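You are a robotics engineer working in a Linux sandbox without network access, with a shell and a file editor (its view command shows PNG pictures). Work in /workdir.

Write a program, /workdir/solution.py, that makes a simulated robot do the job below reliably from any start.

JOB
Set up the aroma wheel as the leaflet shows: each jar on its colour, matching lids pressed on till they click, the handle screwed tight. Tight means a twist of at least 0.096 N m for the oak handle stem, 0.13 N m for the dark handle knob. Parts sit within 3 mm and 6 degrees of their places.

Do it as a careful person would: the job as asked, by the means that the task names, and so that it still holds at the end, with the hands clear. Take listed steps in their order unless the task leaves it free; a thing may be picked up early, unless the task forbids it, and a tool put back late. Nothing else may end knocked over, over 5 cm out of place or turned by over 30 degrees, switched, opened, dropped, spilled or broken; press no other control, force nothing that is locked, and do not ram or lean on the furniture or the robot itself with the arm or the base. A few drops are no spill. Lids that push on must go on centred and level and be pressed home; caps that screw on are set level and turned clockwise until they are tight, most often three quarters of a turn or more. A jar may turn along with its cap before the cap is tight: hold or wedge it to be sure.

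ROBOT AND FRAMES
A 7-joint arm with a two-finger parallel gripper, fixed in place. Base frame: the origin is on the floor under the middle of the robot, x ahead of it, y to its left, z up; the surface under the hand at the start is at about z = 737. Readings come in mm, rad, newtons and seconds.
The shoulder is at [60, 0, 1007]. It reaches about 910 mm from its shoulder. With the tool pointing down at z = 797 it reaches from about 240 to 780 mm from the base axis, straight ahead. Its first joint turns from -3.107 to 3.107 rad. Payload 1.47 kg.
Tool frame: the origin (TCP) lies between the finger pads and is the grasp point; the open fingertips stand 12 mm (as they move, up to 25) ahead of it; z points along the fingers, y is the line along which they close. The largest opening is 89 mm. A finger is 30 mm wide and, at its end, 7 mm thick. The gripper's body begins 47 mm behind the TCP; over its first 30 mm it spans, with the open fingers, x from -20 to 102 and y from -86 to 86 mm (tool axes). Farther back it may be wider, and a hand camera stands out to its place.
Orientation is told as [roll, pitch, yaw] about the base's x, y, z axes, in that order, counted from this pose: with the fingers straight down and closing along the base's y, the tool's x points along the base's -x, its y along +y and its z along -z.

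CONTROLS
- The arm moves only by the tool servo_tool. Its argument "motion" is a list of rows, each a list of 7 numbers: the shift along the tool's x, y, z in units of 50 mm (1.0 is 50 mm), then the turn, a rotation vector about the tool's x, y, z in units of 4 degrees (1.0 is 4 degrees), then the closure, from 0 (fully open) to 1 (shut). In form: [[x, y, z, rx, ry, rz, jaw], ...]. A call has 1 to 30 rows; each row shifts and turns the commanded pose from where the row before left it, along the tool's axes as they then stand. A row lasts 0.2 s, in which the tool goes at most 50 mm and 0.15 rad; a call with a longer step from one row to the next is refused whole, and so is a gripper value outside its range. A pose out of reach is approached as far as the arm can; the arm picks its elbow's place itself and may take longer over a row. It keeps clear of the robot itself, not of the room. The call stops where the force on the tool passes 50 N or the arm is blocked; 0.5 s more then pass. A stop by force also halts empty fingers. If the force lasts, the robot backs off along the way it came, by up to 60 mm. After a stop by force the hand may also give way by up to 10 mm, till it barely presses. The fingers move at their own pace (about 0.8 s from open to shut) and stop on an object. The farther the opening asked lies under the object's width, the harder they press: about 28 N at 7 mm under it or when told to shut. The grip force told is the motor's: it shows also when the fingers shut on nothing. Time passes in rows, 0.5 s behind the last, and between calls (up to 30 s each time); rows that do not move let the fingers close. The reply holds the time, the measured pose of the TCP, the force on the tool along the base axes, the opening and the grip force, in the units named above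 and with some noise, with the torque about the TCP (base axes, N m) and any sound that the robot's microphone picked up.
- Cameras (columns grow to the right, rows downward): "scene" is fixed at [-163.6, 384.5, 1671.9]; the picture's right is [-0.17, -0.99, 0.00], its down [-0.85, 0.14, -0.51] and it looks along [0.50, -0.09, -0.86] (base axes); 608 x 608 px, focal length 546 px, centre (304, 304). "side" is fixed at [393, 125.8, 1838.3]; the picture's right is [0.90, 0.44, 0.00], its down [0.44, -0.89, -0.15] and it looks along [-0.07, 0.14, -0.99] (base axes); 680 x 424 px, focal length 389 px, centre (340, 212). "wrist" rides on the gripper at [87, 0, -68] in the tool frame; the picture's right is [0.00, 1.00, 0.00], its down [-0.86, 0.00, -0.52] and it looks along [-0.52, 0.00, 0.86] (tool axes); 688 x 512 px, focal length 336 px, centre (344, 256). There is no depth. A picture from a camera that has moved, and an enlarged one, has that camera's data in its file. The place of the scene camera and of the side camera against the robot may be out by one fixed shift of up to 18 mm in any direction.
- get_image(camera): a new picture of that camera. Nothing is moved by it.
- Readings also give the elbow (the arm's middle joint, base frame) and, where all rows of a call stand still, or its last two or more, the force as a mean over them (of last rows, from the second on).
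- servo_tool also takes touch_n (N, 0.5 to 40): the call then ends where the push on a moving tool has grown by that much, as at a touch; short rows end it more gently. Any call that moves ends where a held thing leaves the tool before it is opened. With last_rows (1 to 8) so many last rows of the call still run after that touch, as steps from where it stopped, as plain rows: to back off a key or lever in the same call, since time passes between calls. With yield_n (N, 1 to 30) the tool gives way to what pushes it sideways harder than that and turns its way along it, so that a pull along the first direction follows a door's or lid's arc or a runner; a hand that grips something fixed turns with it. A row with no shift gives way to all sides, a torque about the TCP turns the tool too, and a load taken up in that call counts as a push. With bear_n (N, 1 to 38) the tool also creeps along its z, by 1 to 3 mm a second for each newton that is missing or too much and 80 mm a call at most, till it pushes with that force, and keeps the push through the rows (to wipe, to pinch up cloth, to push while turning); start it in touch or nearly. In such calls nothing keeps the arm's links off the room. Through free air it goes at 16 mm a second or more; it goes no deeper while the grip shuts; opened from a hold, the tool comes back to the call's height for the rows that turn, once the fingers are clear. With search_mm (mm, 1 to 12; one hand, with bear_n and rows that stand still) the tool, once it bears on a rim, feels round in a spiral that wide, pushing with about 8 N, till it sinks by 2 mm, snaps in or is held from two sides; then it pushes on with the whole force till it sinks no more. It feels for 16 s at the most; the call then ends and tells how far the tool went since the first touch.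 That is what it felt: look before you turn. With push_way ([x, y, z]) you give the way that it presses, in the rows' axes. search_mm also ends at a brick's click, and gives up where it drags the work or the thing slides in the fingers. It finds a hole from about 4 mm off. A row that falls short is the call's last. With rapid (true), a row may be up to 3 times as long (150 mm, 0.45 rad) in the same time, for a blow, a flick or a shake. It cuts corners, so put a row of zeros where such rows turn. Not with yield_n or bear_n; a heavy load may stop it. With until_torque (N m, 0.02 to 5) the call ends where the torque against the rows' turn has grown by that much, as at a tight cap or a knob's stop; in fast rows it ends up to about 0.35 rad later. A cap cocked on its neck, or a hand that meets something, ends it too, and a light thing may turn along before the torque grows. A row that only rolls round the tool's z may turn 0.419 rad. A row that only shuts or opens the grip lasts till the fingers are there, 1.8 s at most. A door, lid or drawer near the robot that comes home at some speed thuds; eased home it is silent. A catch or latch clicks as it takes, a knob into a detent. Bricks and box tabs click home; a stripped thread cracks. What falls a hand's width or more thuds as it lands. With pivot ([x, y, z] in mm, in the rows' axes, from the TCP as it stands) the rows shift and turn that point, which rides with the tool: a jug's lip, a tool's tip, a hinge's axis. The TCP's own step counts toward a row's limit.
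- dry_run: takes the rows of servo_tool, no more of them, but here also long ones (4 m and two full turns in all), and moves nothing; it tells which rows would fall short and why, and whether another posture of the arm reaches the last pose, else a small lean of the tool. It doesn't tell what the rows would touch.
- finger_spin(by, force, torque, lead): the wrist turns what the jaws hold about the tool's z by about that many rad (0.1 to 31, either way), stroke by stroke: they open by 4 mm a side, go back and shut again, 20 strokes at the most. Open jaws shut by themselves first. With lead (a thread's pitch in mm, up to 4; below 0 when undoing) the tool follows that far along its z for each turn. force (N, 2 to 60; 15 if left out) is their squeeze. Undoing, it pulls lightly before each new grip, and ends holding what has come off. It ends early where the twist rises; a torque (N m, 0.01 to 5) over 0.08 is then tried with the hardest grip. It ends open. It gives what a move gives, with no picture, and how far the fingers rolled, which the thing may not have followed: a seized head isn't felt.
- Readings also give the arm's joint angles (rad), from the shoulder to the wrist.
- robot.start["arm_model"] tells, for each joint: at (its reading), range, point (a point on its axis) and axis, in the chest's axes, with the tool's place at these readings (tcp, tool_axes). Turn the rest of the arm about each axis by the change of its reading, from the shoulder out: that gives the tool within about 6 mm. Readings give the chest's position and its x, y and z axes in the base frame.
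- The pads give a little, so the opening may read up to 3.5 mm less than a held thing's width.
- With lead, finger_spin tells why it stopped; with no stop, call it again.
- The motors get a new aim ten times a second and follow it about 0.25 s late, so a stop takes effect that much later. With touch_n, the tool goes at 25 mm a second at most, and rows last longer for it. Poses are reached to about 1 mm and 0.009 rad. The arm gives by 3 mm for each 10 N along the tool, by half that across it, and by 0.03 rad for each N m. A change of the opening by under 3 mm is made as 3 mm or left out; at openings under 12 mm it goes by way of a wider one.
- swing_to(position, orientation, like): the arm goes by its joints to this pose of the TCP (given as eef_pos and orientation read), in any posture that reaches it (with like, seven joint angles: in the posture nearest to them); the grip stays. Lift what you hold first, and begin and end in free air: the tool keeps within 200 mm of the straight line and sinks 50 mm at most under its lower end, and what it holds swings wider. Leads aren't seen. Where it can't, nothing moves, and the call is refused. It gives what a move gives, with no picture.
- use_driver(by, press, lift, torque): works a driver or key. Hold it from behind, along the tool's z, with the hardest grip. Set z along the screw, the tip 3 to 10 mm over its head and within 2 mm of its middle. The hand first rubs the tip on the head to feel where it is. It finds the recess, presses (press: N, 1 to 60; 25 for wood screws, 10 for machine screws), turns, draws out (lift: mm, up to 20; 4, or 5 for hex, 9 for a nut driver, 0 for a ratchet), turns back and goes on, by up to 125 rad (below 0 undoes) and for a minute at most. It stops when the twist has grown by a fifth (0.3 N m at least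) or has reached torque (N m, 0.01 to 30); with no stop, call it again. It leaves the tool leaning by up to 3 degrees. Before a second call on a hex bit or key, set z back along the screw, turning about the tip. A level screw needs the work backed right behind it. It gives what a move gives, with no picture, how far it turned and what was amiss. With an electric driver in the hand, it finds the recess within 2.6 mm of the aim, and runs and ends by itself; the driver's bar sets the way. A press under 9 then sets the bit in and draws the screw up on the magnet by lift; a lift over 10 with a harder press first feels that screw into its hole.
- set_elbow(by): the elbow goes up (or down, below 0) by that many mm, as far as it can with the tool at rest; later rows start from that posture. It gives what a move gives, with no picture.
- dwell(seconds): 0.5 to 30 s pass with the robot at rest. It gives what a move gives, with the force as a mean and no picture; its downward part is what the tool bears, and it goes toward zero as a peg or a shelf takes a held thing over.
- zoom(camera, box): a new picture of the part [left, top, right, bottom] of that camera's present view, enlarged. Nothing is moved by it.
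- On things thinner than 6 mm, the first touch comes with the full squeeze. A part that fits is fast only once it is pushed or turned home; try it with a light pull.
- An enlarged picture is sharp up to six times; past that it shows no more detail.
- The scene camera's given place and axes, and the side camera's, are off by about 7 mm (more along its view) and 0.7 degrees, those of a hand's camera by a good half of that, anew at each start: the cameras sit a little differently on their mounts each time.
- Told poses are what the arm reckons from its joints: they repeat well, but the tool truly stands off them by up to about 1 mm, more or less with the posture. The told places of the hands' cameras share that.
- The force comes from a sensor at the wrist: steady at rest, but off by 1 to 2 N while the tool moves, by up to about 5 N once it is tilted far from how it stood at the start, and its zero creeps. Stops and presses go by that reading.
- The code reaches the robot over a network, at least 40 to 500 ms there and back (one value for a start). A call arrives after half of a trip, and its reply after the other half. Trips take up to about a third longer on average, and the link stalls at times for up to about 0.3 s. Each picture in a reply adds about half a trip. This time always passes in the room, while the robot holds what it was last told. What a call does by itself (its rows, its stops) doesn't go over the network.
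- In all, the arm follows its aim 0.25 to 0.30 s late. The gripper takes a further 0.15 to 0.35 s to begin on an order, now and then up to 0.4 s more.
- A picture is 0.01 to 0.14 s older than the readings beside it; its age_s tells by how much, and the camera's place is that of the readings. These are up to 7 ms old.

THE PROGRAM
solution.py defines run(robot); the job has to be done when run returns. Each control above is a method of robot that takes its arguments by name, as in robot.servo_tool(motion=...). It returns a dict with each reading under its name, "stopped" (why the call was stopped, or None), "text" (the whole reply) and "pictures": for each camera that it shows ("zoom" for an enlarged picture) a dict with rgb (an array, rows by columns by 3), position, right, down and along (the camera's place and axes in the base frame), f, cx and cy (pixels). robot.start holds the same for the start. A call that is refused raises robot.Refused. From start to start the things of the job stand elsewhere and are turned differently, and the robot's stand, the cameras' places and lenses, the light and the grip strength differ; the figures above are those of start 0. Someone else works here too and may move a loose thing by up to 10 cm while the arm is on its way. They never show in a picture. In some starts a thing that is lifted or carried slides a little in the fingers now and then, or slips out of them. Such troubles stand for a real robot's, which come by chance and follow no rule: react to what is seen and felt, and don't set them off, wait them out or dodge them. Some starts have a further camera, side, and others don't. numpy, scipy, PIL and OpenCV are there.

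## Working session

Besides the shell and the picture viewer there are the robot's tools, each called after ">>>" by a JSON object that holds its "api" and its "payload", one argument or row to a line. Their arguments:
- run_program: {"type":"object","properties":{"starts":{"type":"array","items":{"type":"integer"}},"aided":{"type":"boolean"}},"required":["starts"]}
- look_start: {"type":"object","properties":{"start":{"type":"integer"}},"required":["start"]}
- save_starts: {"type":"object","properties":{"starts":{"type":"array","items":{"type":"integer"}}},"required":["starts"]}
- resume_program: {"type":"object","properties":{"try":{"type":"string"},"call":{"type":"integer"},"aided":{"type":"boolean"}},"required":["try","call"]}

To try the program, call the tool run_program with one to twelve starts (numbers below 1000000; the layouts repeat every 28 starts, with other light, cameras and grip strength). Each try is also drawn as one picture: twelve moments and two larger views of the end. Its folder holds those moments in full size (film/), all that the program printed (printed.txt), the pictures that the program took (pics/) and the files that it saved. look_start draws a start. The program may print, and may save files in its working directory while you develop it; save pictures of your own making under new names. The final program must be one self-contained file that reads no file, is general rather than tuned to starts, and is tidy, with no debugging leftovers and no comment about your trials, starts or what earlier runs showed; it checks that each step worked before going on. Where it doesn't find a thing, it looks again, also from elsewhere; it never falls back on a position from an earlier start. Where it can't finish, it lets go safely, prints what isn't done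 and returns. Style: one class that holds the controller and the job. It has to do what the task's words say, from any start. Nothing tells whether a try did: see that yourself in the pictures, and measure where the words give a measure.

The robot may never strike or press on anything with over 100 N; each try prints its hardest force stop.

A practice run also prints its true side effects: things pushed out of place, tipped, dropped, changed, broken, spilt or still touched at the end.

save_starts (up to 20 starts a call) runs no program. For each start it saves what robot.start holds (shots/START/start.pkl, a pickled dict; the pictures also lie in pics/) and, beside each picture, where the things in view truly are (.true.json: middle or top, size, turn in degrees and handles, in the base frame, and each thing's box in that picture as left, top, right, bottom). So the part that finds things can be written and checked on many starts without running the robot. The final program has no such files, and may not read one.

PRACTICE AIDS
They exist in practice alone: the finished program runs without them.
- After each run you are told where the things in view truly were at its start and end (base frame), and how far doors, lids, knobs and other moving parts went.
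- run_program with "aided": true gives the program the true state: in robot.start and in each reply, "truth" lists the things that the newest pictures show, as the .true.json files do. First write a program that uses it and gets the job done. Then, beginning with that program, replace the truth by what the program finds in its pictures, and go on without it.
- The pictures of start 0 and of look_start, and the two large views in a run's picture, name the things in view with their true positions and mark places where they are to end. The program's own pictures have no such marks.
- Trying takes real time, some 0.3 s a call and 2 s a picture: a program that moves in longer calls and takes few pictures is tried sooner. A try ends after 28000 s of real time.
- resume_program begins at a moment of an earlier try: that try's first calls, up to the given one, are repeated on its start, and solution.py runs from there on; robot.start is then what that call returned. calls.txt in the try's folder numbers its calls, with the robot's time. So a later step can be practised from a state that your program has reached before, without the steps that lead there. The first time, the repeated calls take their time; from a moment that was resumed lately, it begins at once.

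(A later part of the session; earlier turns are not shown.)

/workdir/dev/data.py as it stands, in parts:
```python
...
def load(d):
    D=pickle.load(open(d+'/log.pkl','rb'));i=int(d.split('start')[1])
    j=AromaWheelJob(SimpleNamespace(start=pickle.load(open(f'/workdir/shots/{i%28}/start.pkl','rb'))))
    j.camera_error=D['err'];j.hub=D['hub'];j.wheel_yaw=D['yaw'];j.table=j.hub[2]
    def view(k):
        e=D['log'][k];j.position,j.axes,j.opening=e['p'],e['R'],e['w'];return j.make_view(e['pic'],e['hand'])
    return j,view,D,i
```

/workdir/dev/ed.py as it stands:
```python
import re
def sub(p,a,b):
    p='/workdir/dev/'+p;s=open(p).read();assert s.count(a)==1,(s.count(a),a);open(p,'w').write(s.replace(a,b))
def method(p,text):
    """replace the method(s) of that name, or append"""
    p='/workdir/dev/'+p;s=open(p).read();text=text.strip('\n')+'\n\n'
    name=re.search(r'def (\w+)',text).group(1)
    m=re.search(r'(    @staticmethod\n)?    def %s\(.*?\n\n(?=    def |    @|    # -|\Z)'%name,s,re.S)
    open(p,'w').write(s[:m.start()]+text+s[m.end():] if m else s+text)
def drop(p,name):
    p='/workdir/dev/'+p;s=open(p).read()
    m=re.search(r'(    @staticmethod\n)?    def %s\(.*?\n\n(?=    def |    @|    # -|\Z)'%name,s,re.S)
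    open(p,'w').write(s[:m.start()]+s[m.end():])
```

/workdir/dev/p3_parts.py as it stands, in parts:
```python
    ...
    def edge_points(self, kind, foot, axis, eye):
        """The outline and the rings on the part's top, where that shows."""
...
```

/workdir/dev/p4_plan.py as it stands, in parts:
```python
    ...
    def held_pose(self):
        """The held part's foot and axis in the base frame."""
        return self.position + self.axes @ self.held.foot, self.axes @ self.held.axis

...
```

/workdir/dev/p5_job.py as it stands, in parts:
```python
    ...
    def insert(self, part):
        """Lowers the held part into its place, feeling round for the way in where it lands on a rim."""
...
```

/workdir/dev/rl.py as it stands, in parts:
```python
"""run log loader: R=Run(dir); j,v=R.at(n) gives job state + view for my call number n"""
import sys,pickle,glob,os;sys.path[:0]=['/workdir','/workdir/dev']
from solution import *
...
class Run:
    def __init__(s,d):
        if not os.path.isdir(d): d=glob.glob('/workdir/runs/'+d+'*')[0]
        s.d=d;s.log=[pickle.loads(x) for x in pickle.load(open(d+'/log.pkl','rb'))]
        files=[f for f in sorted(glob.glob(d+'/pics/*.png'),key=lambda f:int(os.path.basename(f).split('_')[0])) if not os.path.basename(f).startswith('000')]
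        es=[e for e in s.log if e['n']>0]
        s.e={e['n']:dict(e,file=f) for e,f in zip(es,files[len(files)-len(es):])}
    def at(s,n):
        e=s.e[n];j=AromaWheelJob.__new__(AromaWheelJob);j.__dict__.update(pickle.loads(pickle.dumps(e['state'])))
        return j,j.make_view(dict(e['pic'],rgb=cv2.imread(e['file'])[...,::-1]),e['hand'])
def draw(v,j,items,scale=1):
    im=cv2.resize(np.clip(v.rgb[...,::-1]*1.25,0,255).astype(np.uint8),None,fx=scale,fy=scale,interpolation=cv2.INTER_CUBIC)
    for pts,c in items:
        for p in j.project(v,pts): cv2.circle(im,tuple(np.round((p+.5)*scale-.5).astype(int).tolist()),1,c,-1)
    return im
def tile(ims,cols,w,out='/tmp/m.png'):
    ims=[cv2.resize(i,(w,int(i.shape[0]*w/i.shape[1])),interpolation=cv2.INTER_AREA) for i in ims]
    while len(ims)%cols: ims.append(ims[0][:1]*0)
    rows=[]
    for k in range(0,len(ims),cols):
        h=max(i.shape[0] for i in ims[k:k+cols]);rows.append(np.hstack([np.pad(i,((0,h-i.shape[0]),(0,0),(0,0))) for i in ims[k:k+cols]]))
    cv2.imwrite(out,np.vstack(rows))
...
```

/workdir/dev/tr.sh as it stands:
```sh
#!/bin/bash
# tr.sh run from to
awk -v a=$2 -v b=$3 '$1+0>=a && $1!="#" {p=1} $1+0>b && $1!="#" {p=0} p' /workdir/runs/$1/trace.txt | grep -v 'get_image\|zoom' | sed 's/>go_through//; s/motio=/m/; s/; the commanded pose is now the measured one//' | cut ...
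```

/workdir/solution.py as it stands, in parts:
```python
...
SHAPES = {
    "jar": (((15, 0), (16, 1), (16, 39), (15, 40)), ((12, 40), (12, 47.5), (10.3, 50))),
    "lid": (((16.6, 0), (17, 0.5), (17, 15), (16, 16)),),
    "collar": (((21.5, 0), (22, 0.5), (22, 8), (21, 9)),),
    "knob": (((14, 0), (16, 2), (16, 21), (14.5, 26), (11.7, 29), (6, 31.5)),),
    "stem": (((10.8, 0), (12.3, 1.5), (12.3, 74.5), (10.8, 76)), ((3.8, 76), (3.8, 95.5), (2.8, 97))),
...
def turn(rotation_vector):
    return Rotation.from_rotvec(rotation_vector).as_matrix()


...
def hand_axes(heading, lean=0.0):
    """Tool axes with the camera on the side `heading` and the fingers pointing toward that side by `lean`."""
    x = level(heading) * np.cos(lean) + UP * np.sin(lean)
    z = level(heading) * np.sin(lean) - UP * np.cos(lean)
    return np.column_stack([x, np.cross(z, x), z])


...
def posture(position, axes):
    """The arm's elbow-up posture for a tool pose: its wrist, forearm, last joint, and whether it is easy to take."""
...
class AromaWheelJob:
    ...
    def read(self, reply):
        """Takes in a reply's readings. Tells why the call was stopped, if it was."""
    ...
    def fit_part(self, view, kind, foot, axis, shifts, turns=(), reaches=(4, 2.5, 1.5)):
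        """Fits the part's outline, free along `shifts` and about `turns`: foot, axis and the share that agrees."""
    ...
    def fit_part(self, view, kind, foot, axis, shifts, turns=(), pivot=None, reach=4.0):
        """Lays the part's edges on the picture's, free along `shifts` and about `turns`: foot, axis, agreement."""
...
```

```bash
cd /workdir; grep -B1 -h "held knob\|gripped dark" runs/012_start4/trace.txt | cut -c1-70 | grep -v '^--' | paste - - | head -12; grep "set down" runs/012_start4/trace.txt; cat > /tmp/k.py <<'E'
import sys; sys.path[:0]=['/workdir/dev']
from rl import *
R=Run(sys.argv[1]);ims=[]
for n in sys.argv[2:]:
    j,v=R.at(int(n)); 
    f,a=j.held_pose()
    p,_=j.edge_points(j.held.part.kind,f,a,v.origin)
    im=draw(v,j,[(p,(0,255,0))]); im=(255*(im/255.)**0.6).astype(np.uint8); cv2.putText(im,n,(4,24),0,.9,(0,0,255),2);ims.append(im)
tile(ims,3,520)
E
```

```text
135 pick>view_of_held>magnify zoom  	  # gripped dark knob [ 1.98  0.92 -0.01] 0.51
138 track_held>view_of_held>magnify zoom  	  # held knob [-3.05 -0.01 -1.24] -14.3 0.61
142 track_held>view_of_held>magnify zoom  	  # held knob [-0.37 -0.   -0.23] -2.1 0.61
152 pick>view_of_held>magnify zoom  	  # gripped dark knob [1.77 0.8  0.  ] 0.53
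155 track_held>view_of_held>magnify zoom  	  # held knob [-3.66  0.   -1.51] -15.8 0.58
159 track_held>view_of_held>magnify zoom  	  # held knob [-0.85 -0.    0.78] -2.9 0.58
169 pick>view_of_held>magnify zoom  	  # gripped dark knob [ 2.2   1.25 -0.01] 0.53
172 track_held>view_of_held>magnify zoom  	  # held knob [-1.26 -0.   -0.55] -5.3 0.54
176 track_held>view_of_held>magnify zoom  	  # held knob [ 0.39  0.   -0.1 ] 1.7 0.50
186 pick>view_of_held>magnify zoom  	  # gripped dark knob [1.25 0.84 0.01] 0.56
189 track_held>view_of_held>magnify zoom  	  # held knob [-2.    0.   -0.65] -8.6 0.59
193 track_held>view_of_held>magnify zoom  	  # held knob [-1.05  0.   -0.46] -5.0 0.66
  # set down -0.6
  # set down 5.8
  # set down 4.9
  # set down 0.7
  # set down 3.3
  # set down 0.6
```

```bash
cd /workdir; python3 /tmp/k.py 012_start4 135 138 142 152 155 159
```

```text
Traceback (most recent call last):
  File "/tmp/k.py", line 5, in <module>
    j,v=R.at(int(n));
        ~~~~^^^^^^^^
  File "/workdir/dev/rl.py", line 13, in at
    e=s.e[n];j=AromaWheelJob.__new__(AromaWheelJob);j.__dict__.update(pickle.loads(pickle.dumps(e['state'])))
      ~~~^^^
KeyError: 135
```

View /tmp/m.png

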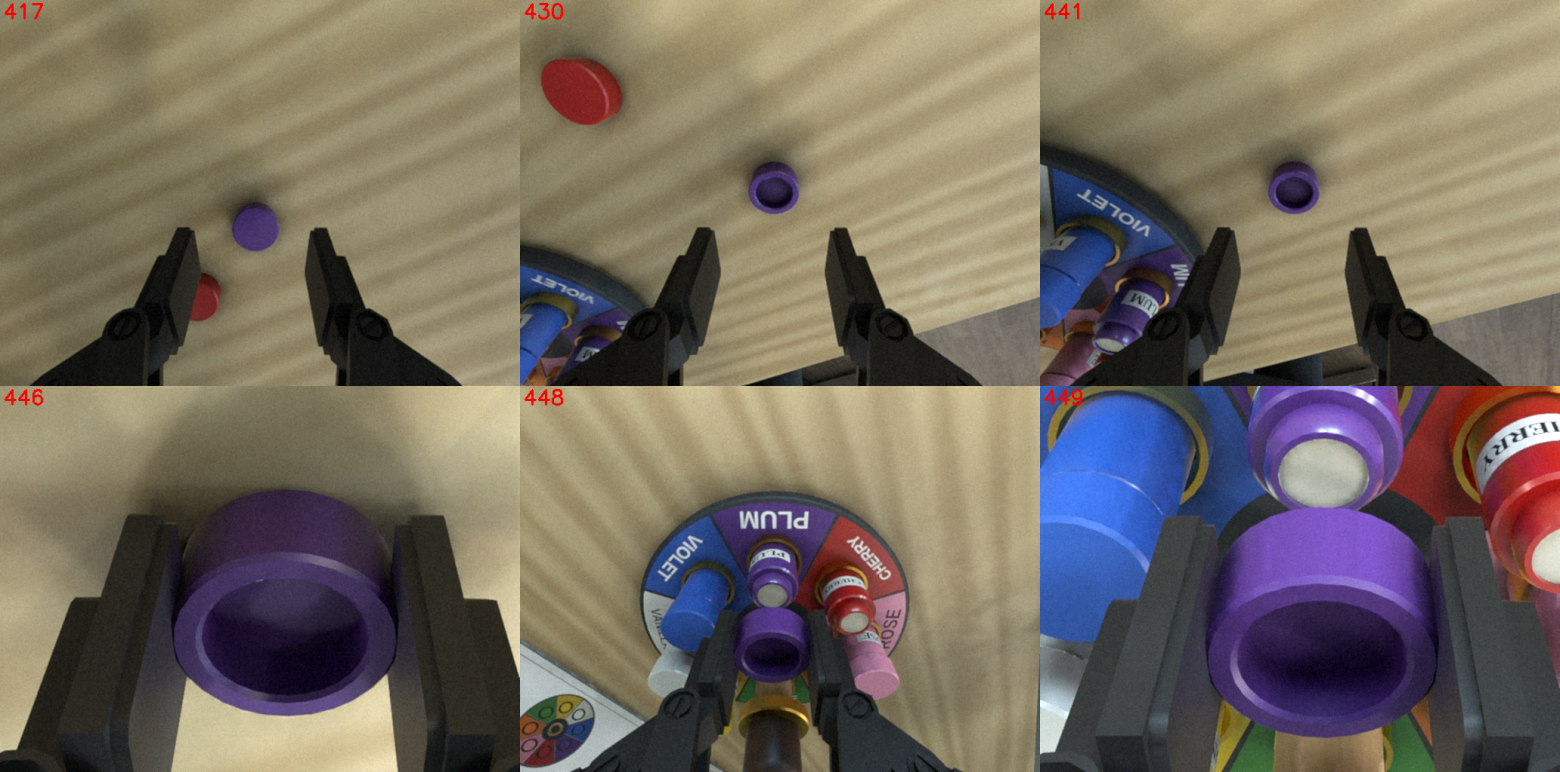

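```bash
cd /workdir; python3 - <<'E'
import sys; sys.path.insert(0,'dev')
from ed import *
sub('rl.py',"es=[e for e in s.log if e['n']>0]","ns={int(l.split()[0]) for l in open(d+'/trace.txt') if ' get_image' in l or ' zoom' in l};es=[e for e in s.log if e['n'] in ns]")
E
python3 /tmp/k.py 012_start4 135 138 142 152 155 159
```

```text
(no output)
```

View /tmp/m.png

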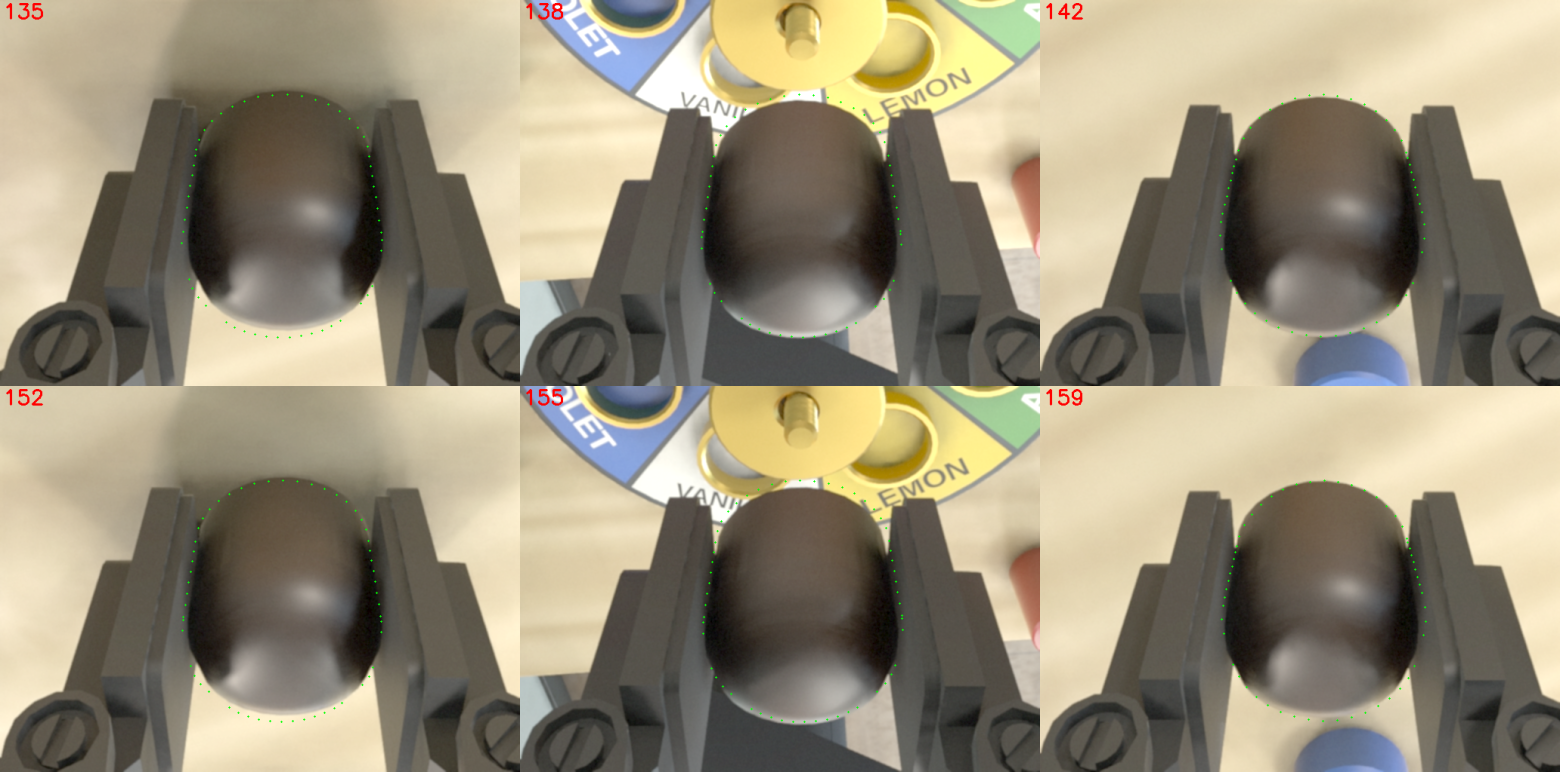

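```bash
cd /workdir; cat > dev/events.py <<'E'
"""slip-outs and jumps of parts according to the truth"""
import sys; sys.path[:0]=['/workdir/dev']
from rl import *
for d in sorted(glob.glob('/workdir/runs/'+sys.argv[1]+'*')):
    if not os.path.exists(d+'/log.pkl'): continue
    R=Run(d); L=[l for l in open(d+'/trace.txt') if l[0]!=' ']
    ns=sorted(R.e); out=[]
    for l in L:
        if 'left the tool' in l:
            n=int(l.split()[0]); b=max(k for k in ns if k<n); h=R.e[b]['state']['held']
            if h is None: continue
            nm=h.part.name; tn={'jar':'%s jar','lid':'%s jar lid'}.get(h.part.kind,'%s')%h.part.colour
            def tr(k): return next((x for x in R.e[k]['truth'] or [] if x['name']==tn or (h.part.kind=='collar' and 'collar' in x['name']) or (h.part.kind=='jar' and h.part.colour in x['name'] and 'lid' not in x['name'])),None)
            after=next((tr(k) for k in ns if k>n and tr(k)),None)
            out.append('  slip %d %s %s row %s from %s at %s -> %s'%(n,nm,l.split()[1].split('>')[0],l.split('stopped in row ')[-1][:2],np.round(R.e[b]['state']['position'][:2]),l.split()[4 if 'touch' not in l else 5],(after['centre'],after['tilt']) if after else None))
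    last={}
    for k in ns:
        st=R.e[k]['state']
        for x in R.e[k]['truth'] or []:
            if 'centre' not in x: continue
            c=np.array(x['centre']); near=st['held'] is not None and np.linalg.norm(c-st['position'])<60
            if x['name'] in last and not near and not last[x['name']][2] and np.linalg.norm(c-last[x['name']][0])>4:
                out.append('  jump %s %d-%d %s -> %s'%(x['name'],last[x['name']][1],k,last[x['name']][0],c))
            last[x['name']]=(c,k,near)
    print(d.split('/')[-1],len(L)); 
    for o in out: print(o)
E
python3 dev/events.py 012;  python3 dev/events.py 009; python3 dev/events.py 011
```

```text
012_start0 546
  slip 423 purple lid set_down row 9: from [766. 285.] at [693.5,186.8,821.9] -> ([665.0, 185.0, 745.0], 180)
  jump purple jar lid 430-437 [665. 185. 745.] -> [583. 222. 745.]
012_start1 626
  slip 512 white lid press row 3: from [265. 350.] at [266.0,350.5,857.2] -> None
  jump orange jar lid 394-401 [719. 276. 751.] -> [637. 268. 751.]
012_start12 580
  slip 245 purple jar set_down row 5: from [433. 700.] at [399.8,649.2,851.0] -> None
012_start17 582
  jump lemon aroma jar 251-258 [311. 791. 760.] -> [384. 791. 760.]
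012_start3 617
  slip 99 oak stem bring row 5: from [638. 256.] at [608.1,285.9,883.2] -> None
  slip 239 white jar bring row 5: from [ 60. 636.] at [96.1,615.9,859.8] -> None
  slip 481 white lid set_down row 4: from [780. 124.] at [769.0,129.1,836.7] -> None
012_start4 225
012_start6 558
012_start7 57
012_start8 493
012_start9 527
  slip 53 oak stem bring row 4: from [270. 607.] at [289.6,593.6,885.3] -> None
009_start17 69
  slip 67 brass collar take_upright row 3: from [759. 317.] at [758.9,316.8,807.7] -> None
009_start19 215
009_start2 375
009_start9 136
  slip 134 orange jar take_upright row 4: from [291. 368.] at [291.3,367.8,829.0] -> None
```

```bash
cd /workdir; for x in "012_start12 243 300" "012_start3 99 112" "012_start3 239 250" "012_start3 481 490" "012_start9 53 62"; do echo == $x; dev/tr.sh $x 150 | grep "#" | head -8; done; cat dev/slides.py | head -8; python3 - <<'E'
import sys; sys.path[:0]=['/workdir/dev']
from rl import *
R=Run('012_start12')
print([x for x in R.e[max(k for k in R.e if k<255)]['truth']][:20][-3:])
E
```

```text
== 012_start12 243 300
  # gripped purple jar [-0.01 -0.28 -0.  ] 0.66
  # PRINT Trying again: stopped in row 5: the held thing left the tool
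  # find purple jar True 1.00 0.82 [421.54 723.1  747.74] [-0.93  0.37  0.  ]
  # PRINT Trying again: there is no room to take the purple jar
  # PRINT Trying again: there is no room to take the purple jar
  # PRINT Trying again: there is no room to take the purple jar
  # PRINT Trying again: there is no room to take the purple jar
  # PRINT Trying again: there is no room to take the purple jar
== 012_start3 99 112
  # PRINT Trying again: stopped in row 5: the held thing left the tool
  # find oak stem True 0.92 0.89 [638.17 256.85 735.81] 
  # find oak stem True 0.96 0.79 [639.17 256.6  735.81] 
  # gripped oak stem [ 0.53 -0.58 -0.  ] 0.73
== 012_start3 239 250
  # PRINT Trying again: stopped in row 5: the held thing left the tool
  # find white jar True 1.00 0.87 [ 56.56 615.24 751.81] [-0.16 -0.99  0.  ]
  # find white jar True 1.00 0.74 [ 56.46 614.79 751.81] [-0.16 -0.99  0.  ]
== 012_start3 481 490
  # PRINT Trying again: stopped in row 4: the held thing left the tool
  # find white lid True 0.99 0.77 [783.35 127.   735.81] 
  # find white lid True 1.00 0.74 [782.98 126.5  735.81] 
== 012_start9 53 62
  # PRINT Trying again: stopped in row 4: the held thing left the tool
  # find oak stem True 0.72 0.77 [242.87 612.14 749.61] [-0.98  0.2   0.  ]
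  # find oak stem True 0.83 0.64 [243.79 611.93 749.61] [-0.98  0.21  0.  ]
import sys;sys.path.insert(0,'/workdir/dev')
from rl import *
AR=dict(zip(LEAFLET_ORDER,'rose peach apple lemon vanilla violet plum cherry'.split()))
def tname(p): return {'jar':AR.get(p.colour,'')+' aroma jar','lid':p.colour+' jar lid','collar':'brass collar','knob':'dark handle knob','stem':'oak handle stem'}[p.kind]
if __name__=='__main__':
  for d in sorted(glob.glob('/workdir/runs/'+sys.argv[1]+'*')):
    R=Run(d);E=[]
    for n,e in R.e.items():
[{'name': 'pink jar lid', 'centre': [799.0, 271.0, 739.0], 'size': [34.0, 34.0, 16.0], 'yaw': 64.0, 'tilt': 0, 'foot_top_z': [731.0, 747.0]}, {'name': 'red jar lid', 'centre': [608.0, 9.0, 739.0], 'size': [34.0, 34.0, 16.0], 'yaw': -130.0, 'tilt': 0, 'foot_top_z': [731.0, 747.0]}, {'name': 'purple jar lid', 'centre': [548.0, 223.0, 739.0], 'size': [34.0, 34.0, 16.0], 'yaw': 150.0, 'tilt': 0, 'foot_top_z': [731.0, 747.0]}]
```

```bash
cd /workdir; for k in "rest oak" "rest brass" "rest dark" "rest [a-z]* jar" "rest [a-z]* lid" searched "# touch" pressed "set down"; do echo "== $k"; grep -h "$k" runs/012_*/trace.txt | grep '^  #' | grep -v PRINT | sed 's/.*# //; s/[a-zA-Z]//g; s/  */ /g; s/\[ /[/g' | awk '{printf "%s;", $0}' | sed 's/\(\.[0-9]\)[0-9]/\1/g' | cut -c1-1500; echo; done; grep -h "since the first" runs/012_*/trace.txt | sed 's/.*\] \([a-z]\)/\1/' | cut -c1-150 | head
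```

```text
== rest oak
 [0.7 0.2 -0.6]; [0.4 -0.2 -0.8]; [0.2 -0.1 -0.9]; [0.0 0.1 -0.6]; [0.1 0.6 -0.2]; [0.7 0.1 -0.8]; [0.6 0.2 -0.2]; [0.2 0.7 -0.4]; [0.6 0.5 -0.3];

== rest brass
 [0.9 0.4 0.2]; [0.3 0.6 -0.6]; [0.4 0.0 -1.0]; [0.2 0.1 -1.2 ]; [-0.4 0.3 -0.6]; [1.5 0.8 0.3]; [0.3 0.6 0.5 ]; [0.1 0.5 -0.1 ]; [0.5 0.5 -0.3];

== rest dark
 [0.5 0.7 0.0]; [0.2 0.4 -0.3]; [0.4 0.2 0. ]; [0.6 0.5 -0.0]; [0.1 0.2 -0.2]; [0.5 -0.1 -0.2]; [0.7 0.4 0.4]; [0.4 0.6 0.0];

== rest [a-z]* jar
 [0.6 -0.1 0.3 ]; [0.8 0.2 1.8]; [-0.0 0.3 6.8]; [-0.3 0.3 0.6]; [0.2 0.1 6.8]; [-0.7 -0.2 4.8 ]; [0.1 0.0 0.6]; [0.2 0.1 7.7]; [0.1 -0.2 -0.1]; [0.6 0.6 0.0]; [0.3 -0.2 0.7]; [0.3 -0.1 0.5]; [0.0 -0.2 0.7]; [-0.2 0.6 0.2]; [-0.3 0.6 0.2]; [-0.1 0.6 7.4]; [-0.2 -0.4 0.0]; [-0.0 -0.1 6.1]; [0.2 0.2 6.7]; [0.2 0.5 0.0]; [0.3 -0.1 -0.6]; [0.4 0.3 -1.0]; [-0.1 0.1 -0.3]; [-0.0 -0.2 6.9 ]; [0.3 0.0 0.7 ]; [0.8 0.4 -0.0]; [0.3 0.6 -0.7]; [-0.0 0.5 -1.0]; [0.4 0.3 -0.6]; [0.6 0.0 -0.7]; [0.5 0.3 0.7]; [-0.0 0.5 -0.8]; [0.9 0.4 0.1]; [0.4 0.0 0.5 ]; [0.4 0.4 0.5]; [-0.2 -0.3 8.2]; [-0.1 -0.0 1.2]; [-0.2 0.3 -0.7]; [0.2 0.3 -0.4]; [0.3 0.4 0.0]; [0.1 0.0 -0.9]; [0.6 0.0 -0.0]; [0.3 -0.3 0. ]; [0.3 0.1 -0.1]; [0.3 0.0 -0.0]; [0.0 0.2 0.1]; [0.3 0.1 -0.3]; [0.2 -0.1 -0.1]; [0.4 -0.2 0.4]; [0.6 0.3 0.4]; [0.3 0.0 0.1 ]; [0.3 -0.2 0.2]; [0.7 0.5 8.2]; [-0.2 0.5 7.6]; [0.1 0.3 8.4]; [0.2 -0.1 0.0]; [-0.1 0.5 -0.4]; [0.4 -0.1 0.0]; [0.5 1.3 -1.5 ]; [1.1 0.0 -0.3]; [0.7 0.2 -0.4]; [-0.3 0.2 -0.4]; [0.1 0.5 7.8];

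== rest [a-z]* lid
 [0.1 0.2 0.2 ]; [0.7 0.6 -0.0]; [0.4 0.1 0.2]; [0.3 0.2 0. ]; [0.3 -0.2 -0.8]; [0.6 0.1 -0.3]; [0.5 0.5 6.6]; [0.0 0.0 6.1]; [0.7 0.4 6.1]; [0.9 0.4 6.9]; [0.6 0.1 0.6]; [0.5 0.5 -0.2]; [1.0 0.6 0.1 ]; [0.0 0.2 0.3]; [0.4 0.5 -0.2]; [-0.1 -0.1 1.2]; [0.3 1.0 0.2]; [1. 0.6 0.0]; [-0.1 0.4 0.0]; [0.4 -0.2 0.3]; [0.5 0.3 0.4]; [0.7 0.8 -0.7]; [0.8 0.4 0.0]; [0.4 0.6 -0.5]; [0.6 0.4 -0.1 ]; [0.9 1.0 0.4]; [1.0 0.5 0.3]; [0.7 0.7 -0.1]; [0.0 0.8 0.3]; [0.4 0.8 -0.1]; [0.4 0.2 -0.3]; [0.7 1.1 -1. ]; [0.6 0.6 -0.7]; [0.7 1.0 -0.2]; [0.3 0.8 -0.3 ]; [0.7 0.3 -0. ]; [0.5 0.4 0.2]; [0.2 0.5 0.0]; [0.7 1.2 -0.6]; [-0.2 0.0 0.5]; [0.4 1.0 -1.1]; [0.1 0.1 -0.3]; [0.3 0.9 -0.1]; [0.7 0.4 0.1]; [0.4 0.5 -0.2]; [0.6 0.1 0.5]; [0.5 0.4 0.2]; [0.3 0.5 0.6]; [0.2 0.2 0.1 ]; [0.6 0.5 -0.5]; [1.2 0.2 0.3]; [0.9 0.3 0.0]; [1.2 0.5 0.5]; [0.7 0.5 0.4 ]; [0.4 0.2 0.5]; [0.5 0.6 -0.2]; [0.0 0.9 0.3]; [0.9 0.8 -0.4]; [0.1 0.2 -0.1]; [0.9 0.5 -0.8]; [0.9 0.2 -0.3]; [-0.2 -0.0 -0.9 ]; [0.3 0.2 -0.5]; [0.5 0.9 -0.4]; [0.3 0.8 0.1]; [0.5 0.8 0.1];

== searched
 [-0.7 -0.2 -0.3 ]; [0.2 -0.6 -1.3]; [-0.6 -0.0 -1.7 ]; [-0.8 -0.4 0.4]; [-0.2 -0.3 6.8]; [-1.5 -1.2 6.2]; [-0.1 0.5 6.2]; [0.8 -0.7 7.3]; [-0.0 -0.3 0.5]; [2. -1.2 -2.0]; [0.6 0.0 -0.9 ]; [-2.3 -1. 0.7]; [-1.6 -1.3 0.4]; [-0.7 -0.6 0.7]; [-0.7 -0.1 1.2]; [0.3 -0.0 0.4]; [-0.0 0.0 -0.3];

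== # touch
 [-0.2 0.3 1.1]; [0.0 0.7 1.1]; [-0.1 0.6 0.8]; [0.4 0.3 1.3]; [0.2 -0.1 1.0]; [0.7 0.5 1.0]; [0.7 0.4 1.1]; [-0.0 0.8 1.1]; [0.7 0.9 0.8]; [0.2 0.3 1.0]; [0.1 0.3 0.9]; [1.2 0.3 0.8]; [1.0 1.0 0.8]; [0.6 1.0 0.8]; [0.5 0.5 1.1]; [0.2 0.1 0.0]; [0.2 0.2 0.1]; [0.8 0.9 -0.0]; [0.2 0.6 0.2]; [0.0 0.3 0.3]; [0.3 0.5 0.4]; [0.5 1.0 0.3]; [0.1 -0.0 1.0]; [0.2 0.3 1.0]; [0.5 0.3 1.1]; [0.0 0.3 0.7]; [0.3 -0.3 1.0]; [0.6 0.8 1.1]; [0.4 0.8 0.8]; [1. 0.5 0.9]; [-0.1 1.0 0.5]; [0.3 0.3 0.6]; [-0.0 0.6 0.6]; [0.3 0.5 0.5]; [0.2 0.7 0.4]; [-0.4 0.5 0.4]; [-0.3 0.4 0.3]; [0.7 0.1 0.7]; [0.3 0.4 1.1]; [1.1 0.1 0.9]; [0.3 -0.3 0.9]; [0.4 0.2 0.7]; [0.7 0.0 0.7]; [1.4 0.2 0.9]; [0.3 0.6 1.0]; [-0.0 -0.0 1.2]; [0.7 0.6 0.9]; [0.7 0.9 0.8]; [0.9 0.3 0.9]; [0.5 0.7 1.0]; [0.7 0.2 1.3]; [0.3 0.1 1.0]; [0.1 0.4 1.1]; [1.2 0.3 1.1]; [0.4 0.4 2.1]; [0.5 0.0 1.9]; [0.8 0.1 2.0]; [-0. 0.5 2.0]; [0.4 0.1 2.0]; [0.2 0.8 2.1]; [0.2 0.4 2.1]; [0.0 0.3 2.1];

== pressed
 [-0.4 0.7 -0.5] [-4.3 -3.4 26.9]; [-0.4 0.8 -0.5] [-2.6 -4.4 24.1]; [0.0 1.0 -0.2] [-2.1 -2.6 14.3]; [0.3 0.3 -0.2] [-2.7 -2.8 13.4]; [-0.1 -0.0 -0.5] [-2.9 -2.3 26.2]; [0.7 0.6 -0.4] [-3.6 -2.9 21.5]; [1.0 0.5 -0.4] [-3.6 -4. 24.9]; [0.1 1.1 -0.5] [-2.3 -2.7 21.7]; [1.2 1.3 -0.3] [-3.1 -3.1 15.8]; [0.8 0.5 -0.4] [-2.5 -3.4 25. ]; [0.8 0.7 -0.3] [-2.7 -4.7 18.7]; [1.4 -0.1 -0.9] [-3.5 -6.4 30.4]; [0.6 0.9 -0.7] [-2.2 -3.9 19.6]; [0.6 1.2 -0.6] [-1.3 -5. 18.2]; [0.7 0.8 -0.7] [-2.4 -2.9 22.9]; [0.9 0.5 -1.4] [-2.5 -3.1 19.7]; [0.0 0.3 -1.4] [-1.9 -2.6 25.8]; [0.9 1.3 -1.3] [-2.1 -3.3 15.3]; [0.6 0.9 -1.3] [-2.6 -4.1 21.3]; [0.4 0.5 -1.2] [-2.9 -2.4 20.1]; [0.4 0.5 -1.1] [-3.1 -3.4 22.1]; [0.9 1.0 -1.1] [-3. -3.1 17.4]; [0.2 0.4 -0.3] [-2. -2. 18.]; [0.2 0.6 -0.6] [-2.8 -1.7 19.1]; [1.1 0.1 -0.4] [-2.4 -2.8 14.6]; [0.3 0.2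 -0.3] [-1.8 -2.7 16.7]; [0.3 0.2 -0.4] [-3.3 -3.9 21.9]; [0.5 0.9 -0.5] [-2.2 -3.8 27.6]; [-2.0 0.2 -0.5] [-9.3 -7.6 28.1]; [0.8 0.2 -0.3] [-3.1 -2.6 18.2]; [0.2 0.9 -0.8] [-2.1 -3.9 20. ]; [0.7 0.9 -0.8] [-2.1 -2. 13.4]; [0.6 1.0 -0.7] [-1.8 -2. 20.8]; [0.9 0.5 -0.7] [-3.2 -3.6 16.9]; [0.1 0.6 -1.1] [-2.3 -4. 28.6]; [0.0 1.0 -0.8] [-1.6 -3.6 17.7]; [0.0 0.6 -1.1] [-0.9 -3.9 23. ]; [0.5 0.4 -0.9] [-1.8 -3.3 21.1]; [-0.0 0.2 -0.3] [-2.2 -2. 23.8]; [0.8 -0.0 -0.5] [-2.5 -2.4 25. ]; [0.5 -0.2 -0.4] [-2.4 -1.4 20.1]; [0.5 -0.2 -0.5] [-3.3 -4.4 23.1]; [0.5 0.2 -0.3] [-0.8 -4.7 17.4]; [0.9 0.7 -0.5] [-2. -4. 22.5]; [0.3 0.6 -0.5] [-2. -3.1 26.9]; [-0.2 0.0 -0.4] [

== set down
 -2.7; 1.2; 0.8; 1.3; -0.2; 0.2; 2.8; 1.3; 1.7; 3.3; 0.9; -0.1; 0.7; -0.6; 0.3; 0.6; -4.1; -0.6; -0.3; -0.3; 2.3; -0.1; -0.1; -0.2; -0.1; -0.1; -0.8; -0.4; 0.7; 0.9; 0.7; 1.0; 0.4; 1.9; 1.5; -0.3; -0.5; 0.2; -10.4; -0.7; 1.0; -0.1; 0.5; -0.3; -0.7; -0.3; -0.6; 5.8; 4.9; 0.7; 3.3; 0.6; -0.5; -1.9; 0.5; 0.7; -0.1; 0.4; -0.6; 0.1; -1.0; -6.3; 0.3; 0.4; 0.5; -0.5; -15.8; 2.7; 0.6; 1.1; 1.0; -1.5;

the tool went since the first touch: [-1.4, -1.3, 0.0]
the tool went since the first touch: [-0.3, -0.9, -8.0] | stopped in row 3: it sank and bears again, or is held from two sides; the commanded pose is 
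the tool went since the first touch: [0.6, -0.7, -6.7] | stopped in row 3: it sank and bears again, or is held from two sides; the commanded pose is n
the tool went since the first touch: [-2.4, -1.9, 0.3]
the tool went since the first touch: [-0.3, 0.4, -0.2]
the tool went since the first touch: [-0.4, -0.2, -0.3]
the tool went since the first touch: [0.1, -0.4, -0.4]
the tool went since the first touch: [0.0, 0.3, -0.1]
the tool went since the first touch: [-0.3, -1.9, -0.2]
the tool went since the first touch: [1.1, -1.1, -7.8] | stopped in row 3: it sank and bears again, or is held from two sides; the commanded pose is n
```

```bash
cd /workdir; cat > dev/fk.py <<'E'
import sys,pickle; sys.path[:0]=['/workdir','/workdir/dev']
from solution import *
np.set_printoptions(suppress=True,precision=2,linewidth=200)
m=pickle.load(open('/workdir/shots/27/start.pkl','rb'))['arm_model']
def fk(q):
    p=np.array(m['tcp']);A=np.array(m['tool_axes']).T
    for i in range(6,-1,-1):
        R=turn(np.array(m['axis'][i])*(q[i]-m['at'][i]));c=np.array(m['point'][i]);p=c+R@(p-c);A=R@A
    return p+[0,0,1007],A
def ik(p,A,q,q3):
    def f(x):
        a,B=fk(x);return np.r_[(a-p)/300,Rotation.from_matrix(B@A.T).as_rotvec(),x[2]-q3]
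    r=least_squares(f,q);return r.x,r.cost
if __name__=='__main__':
  for r in (350,450,550,650,780):
    for lean,h in ((0,0),(0.7,1.5),(0.6,0)):
        p=np.array([60+r,0,830.]);A=hand_axes(h,lean)
        if not posture(p,A).easy: continue
        q0,c=ik(p,A,np.array([0,.5,0,1.6,0,1,-h]),0);out=[];q=q0
        for q3 in (.3,.5,.8,1.2):
            q,c=ik(p,A,q,q3);d=fk((q+q0)/2)[0]-p;out.append(np.round(d))
        a=posture(p,A)
        print(r,lean,h,q0,round(-a.roll,2),*out)
E
python3 dev/fk.py
```

```text
350 0 0 [ 0.   -0.15 -0.    2.65 -0.    0.64  0.  ] -0.0 [0. 0. 1.] [1. 0. 2.] [2. 1. 6.] [ 9.  5. 26.]
350 0.7 1.5 [-0.36  0.02 -0.    2.53  0.82  1.01 -2.46] -2.46 [-0.  0. -0.] [-0.  0. -0.] [-1.  0. -1.] [-2.  0. -4.]
450 0 0 [ 0.    0.15 -0.    2.3  -0.    0.7   0.  ] -0.0 [-0. -0. -1.] [-1. -0. -2.] [-4. -0. -8.] [-18.   0. -34.]
450 0.7 1.5 [-0.29  0.28 -0.    2.19  0.82  1.03 -2.36] -2.36 [-1.  0. -1.] [-2.  0. -4.] [ -8.   1. -14.] [-38.   5. -58.]
550 0 0 [ 0.    0.43 -0.    1.89 -0.    0.83  0.  ] -0.0 [-1.  0. -2.] [-3.  1. -7.] [-11.   4. -22.] [-40.  20. -65.]
550 0.7 1.5 [-0.24  0.54 -0.    1.8   0.79  1.1  -2.22] -2.22 [-1.  0. -3.] [-4.  0. -9.] [-15.   3. -27.] [-53.  21. -81.]
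550 0.6 0 [ 0.    0.3   0.    2.42  0.   -0.18 -0.  ] -0.0 [ 15. -12.  10.] [ 30. -31.  20.] [ 32. -17.  13.] [ 36.   6. -13.]
650 0 0 [0.   0.76 0.   1.35 0.   1.04 0.  ] -0.0 [-2.  0. -4.] [ -5.   2. -10.] [-14.   9. -27.] [-37.  34. -61.]
650 0.7 1.5 [-0.22  0.86 -0.    1.27  0.74  1.24 -2.05] -2.05 [-2.  0. -4.] [ -5.   1. -11.] [-16.   6. -31.] [-43.  32. -69.]
650 0.6 0 [-0.    0.53  0.    2.02 -0.   -0.01  0.  ] -0.0 [ 2.  8. -3.] [ -3.  18. -12.] [-18.  35. -39.] [ -67.   77. -104.]
780 0.6 0 [ 0.    0.91  0.    1.35 -0.    0.29  0.  ] -0.0 [-2.  2. -6.] [ -5.   9. -16.] [-16.  28. -40.] [-44.  74. -86.]
```

```bash
cd /workdir; grep -h -B4 "gripped dark" runs/012_*/trace.txt | grep "pick>grip" | awk '{printf "%s ", $8}'; echo; cat > /tmp/kn.py <<'E'
import sys; sys.path[:0]=['/workdir/dev']
from rl import *
import solution
items=[]
for s in (0,1,3,6,8,9,12,17):
    R=Run('012_start%d/'%s if 0 else '/workdir/runs/012_start%d'%s); L=open(R.d+'/trace.txt').read().split('\n')
    for i,l in enumerate(L):
        if 'gripped dark' in l:
            n=int(L[i-1].split()[0]); j,v=R.at(n); v.clear[:]=1; items.append((s,n,j,v))
def score(P,show=False):
    solution.SHAPES['knob']=(tuple(map(tuple,P)),);out=[];ims=[]
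    for s,n,j,v in items:
        f,a=j.held_pose(); f2,a2,sc=j.fit_part(v,'knob',f,a,np.eye(3)[:2],reach=3); out.append(sc)
        if show:
            print(s,n,j.axes.T@(f2-f),round(sc,2),round(j.axes[2,2],2)); im=draw(v,j,[(j.edge_points('knob',f2,a2,v.origin)[0],(0,255,0))]);ims.append((255*(im/255.)**0.6).astype(np.uint8))
    if show: tile(ims[:6],3,520)
    return np.mean(out)
def prof(x): return [(x[0],0),(x[1],x[2]),(x[1],x[3]),(x[4],x[5]),(x[6],x[7]),(x[8],x[9])]
x=np.array([14,16,2,21,14.5,26,11.7,29,6,31.5]);b=score(prof(x));print(b,len(items))
for st in (0.8,0.4,0.4,0.2):
    for i in range(10):
        for d in (-st,st):
            while True:
                y=x.copy();y[i]+=d
                P=np.array([(0,0)]+prof(y)+[(0,y[9])]);e=np.diff(P,axis=0)
                if (e[:-1,0]*e[1:,1]-e[:-1,1]*e[1:,0]).min()<=0: break
                c=score(prof(y))
                if c<=b+1e-3: break
                x,b=y,c
    print(x,b)
score(prof(x),True)
E
python3 /tmp/kn.py
```

```text
31.3 31.3 31.5 31.5 31.5 31.5 31.5 31.6 31.6 31.2 31.2 31.2 31.2 32.0 31.6 31.9 31.9 31.9 31.9 31.9 31.6 31.5 31.5 31.6 32.0 
0.755574 19
[14.  16.   2.  19.4 14.5 25.2 11.7 29.   6.  31.5] 0.7756071
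[14.  16.   1.6 19.4 14.5 25.2 11.3 29.   6.  31.5] 0.7817754
[14.  16.   1.6 19.4 14.5 25.2 11.3 29.   6.  31.5] 0.7817754
[14.  16.   1.4 19.4 14.5 25.2 11.3 29.   6.  31.5] 0.7874611
0 83 [-0.51  0.1  -0.11] 0.77 -0.98
0 96 [ 0.44 -0.11  0.  ] 0.75 -1.0
1 83 [ 0.36 -0.37  0.  ] 0.79 -1.0
1 100 [ 0.18 -0.61 -0.  ] 0.78 -1.0
1 117 [-0.04 -0.73  0.  ] 0.77 -1.0
1 134 [ 0.29 -0.27  0.  ] 0.78 -1.0
1 151 [ 0.01 -0.28  0.  ] 0.8 -1.0
3 147 [ 0.03 -0.39  0.  ] 0.78 -1.0
6 98 [ 0.28  0.02 -0.  ] 0.83 -1.0
8 82 [ 0.16 -0.35  0.06] 0.82 -0.94
8 95 [-0.09 -0.15  0.  ] 0.72 -1.0
9 117 [ 0.29 -0.4   0.16] 0.69 -0.88
9 130 [ 0.15 -0.09 -0.  ] 0.8 -1.0
12 99 [ 0.06 -0.24  0.  ] 0.77 -1.0
17 97 [ 0.54 -0.49 -0.  ] 0.81 -1.0
17 114 [ 0.29 -0.43 -0.  ] 0.81 -1.0
17 131 [-0.31 -0.25  0.  ] 0.82 -1.0
17 148 [ 0.12  0.04 -0.  ] 0.84 -1.0
17 165 [ 0.08 -0.24  0.  ] 0.82 -1.0
```

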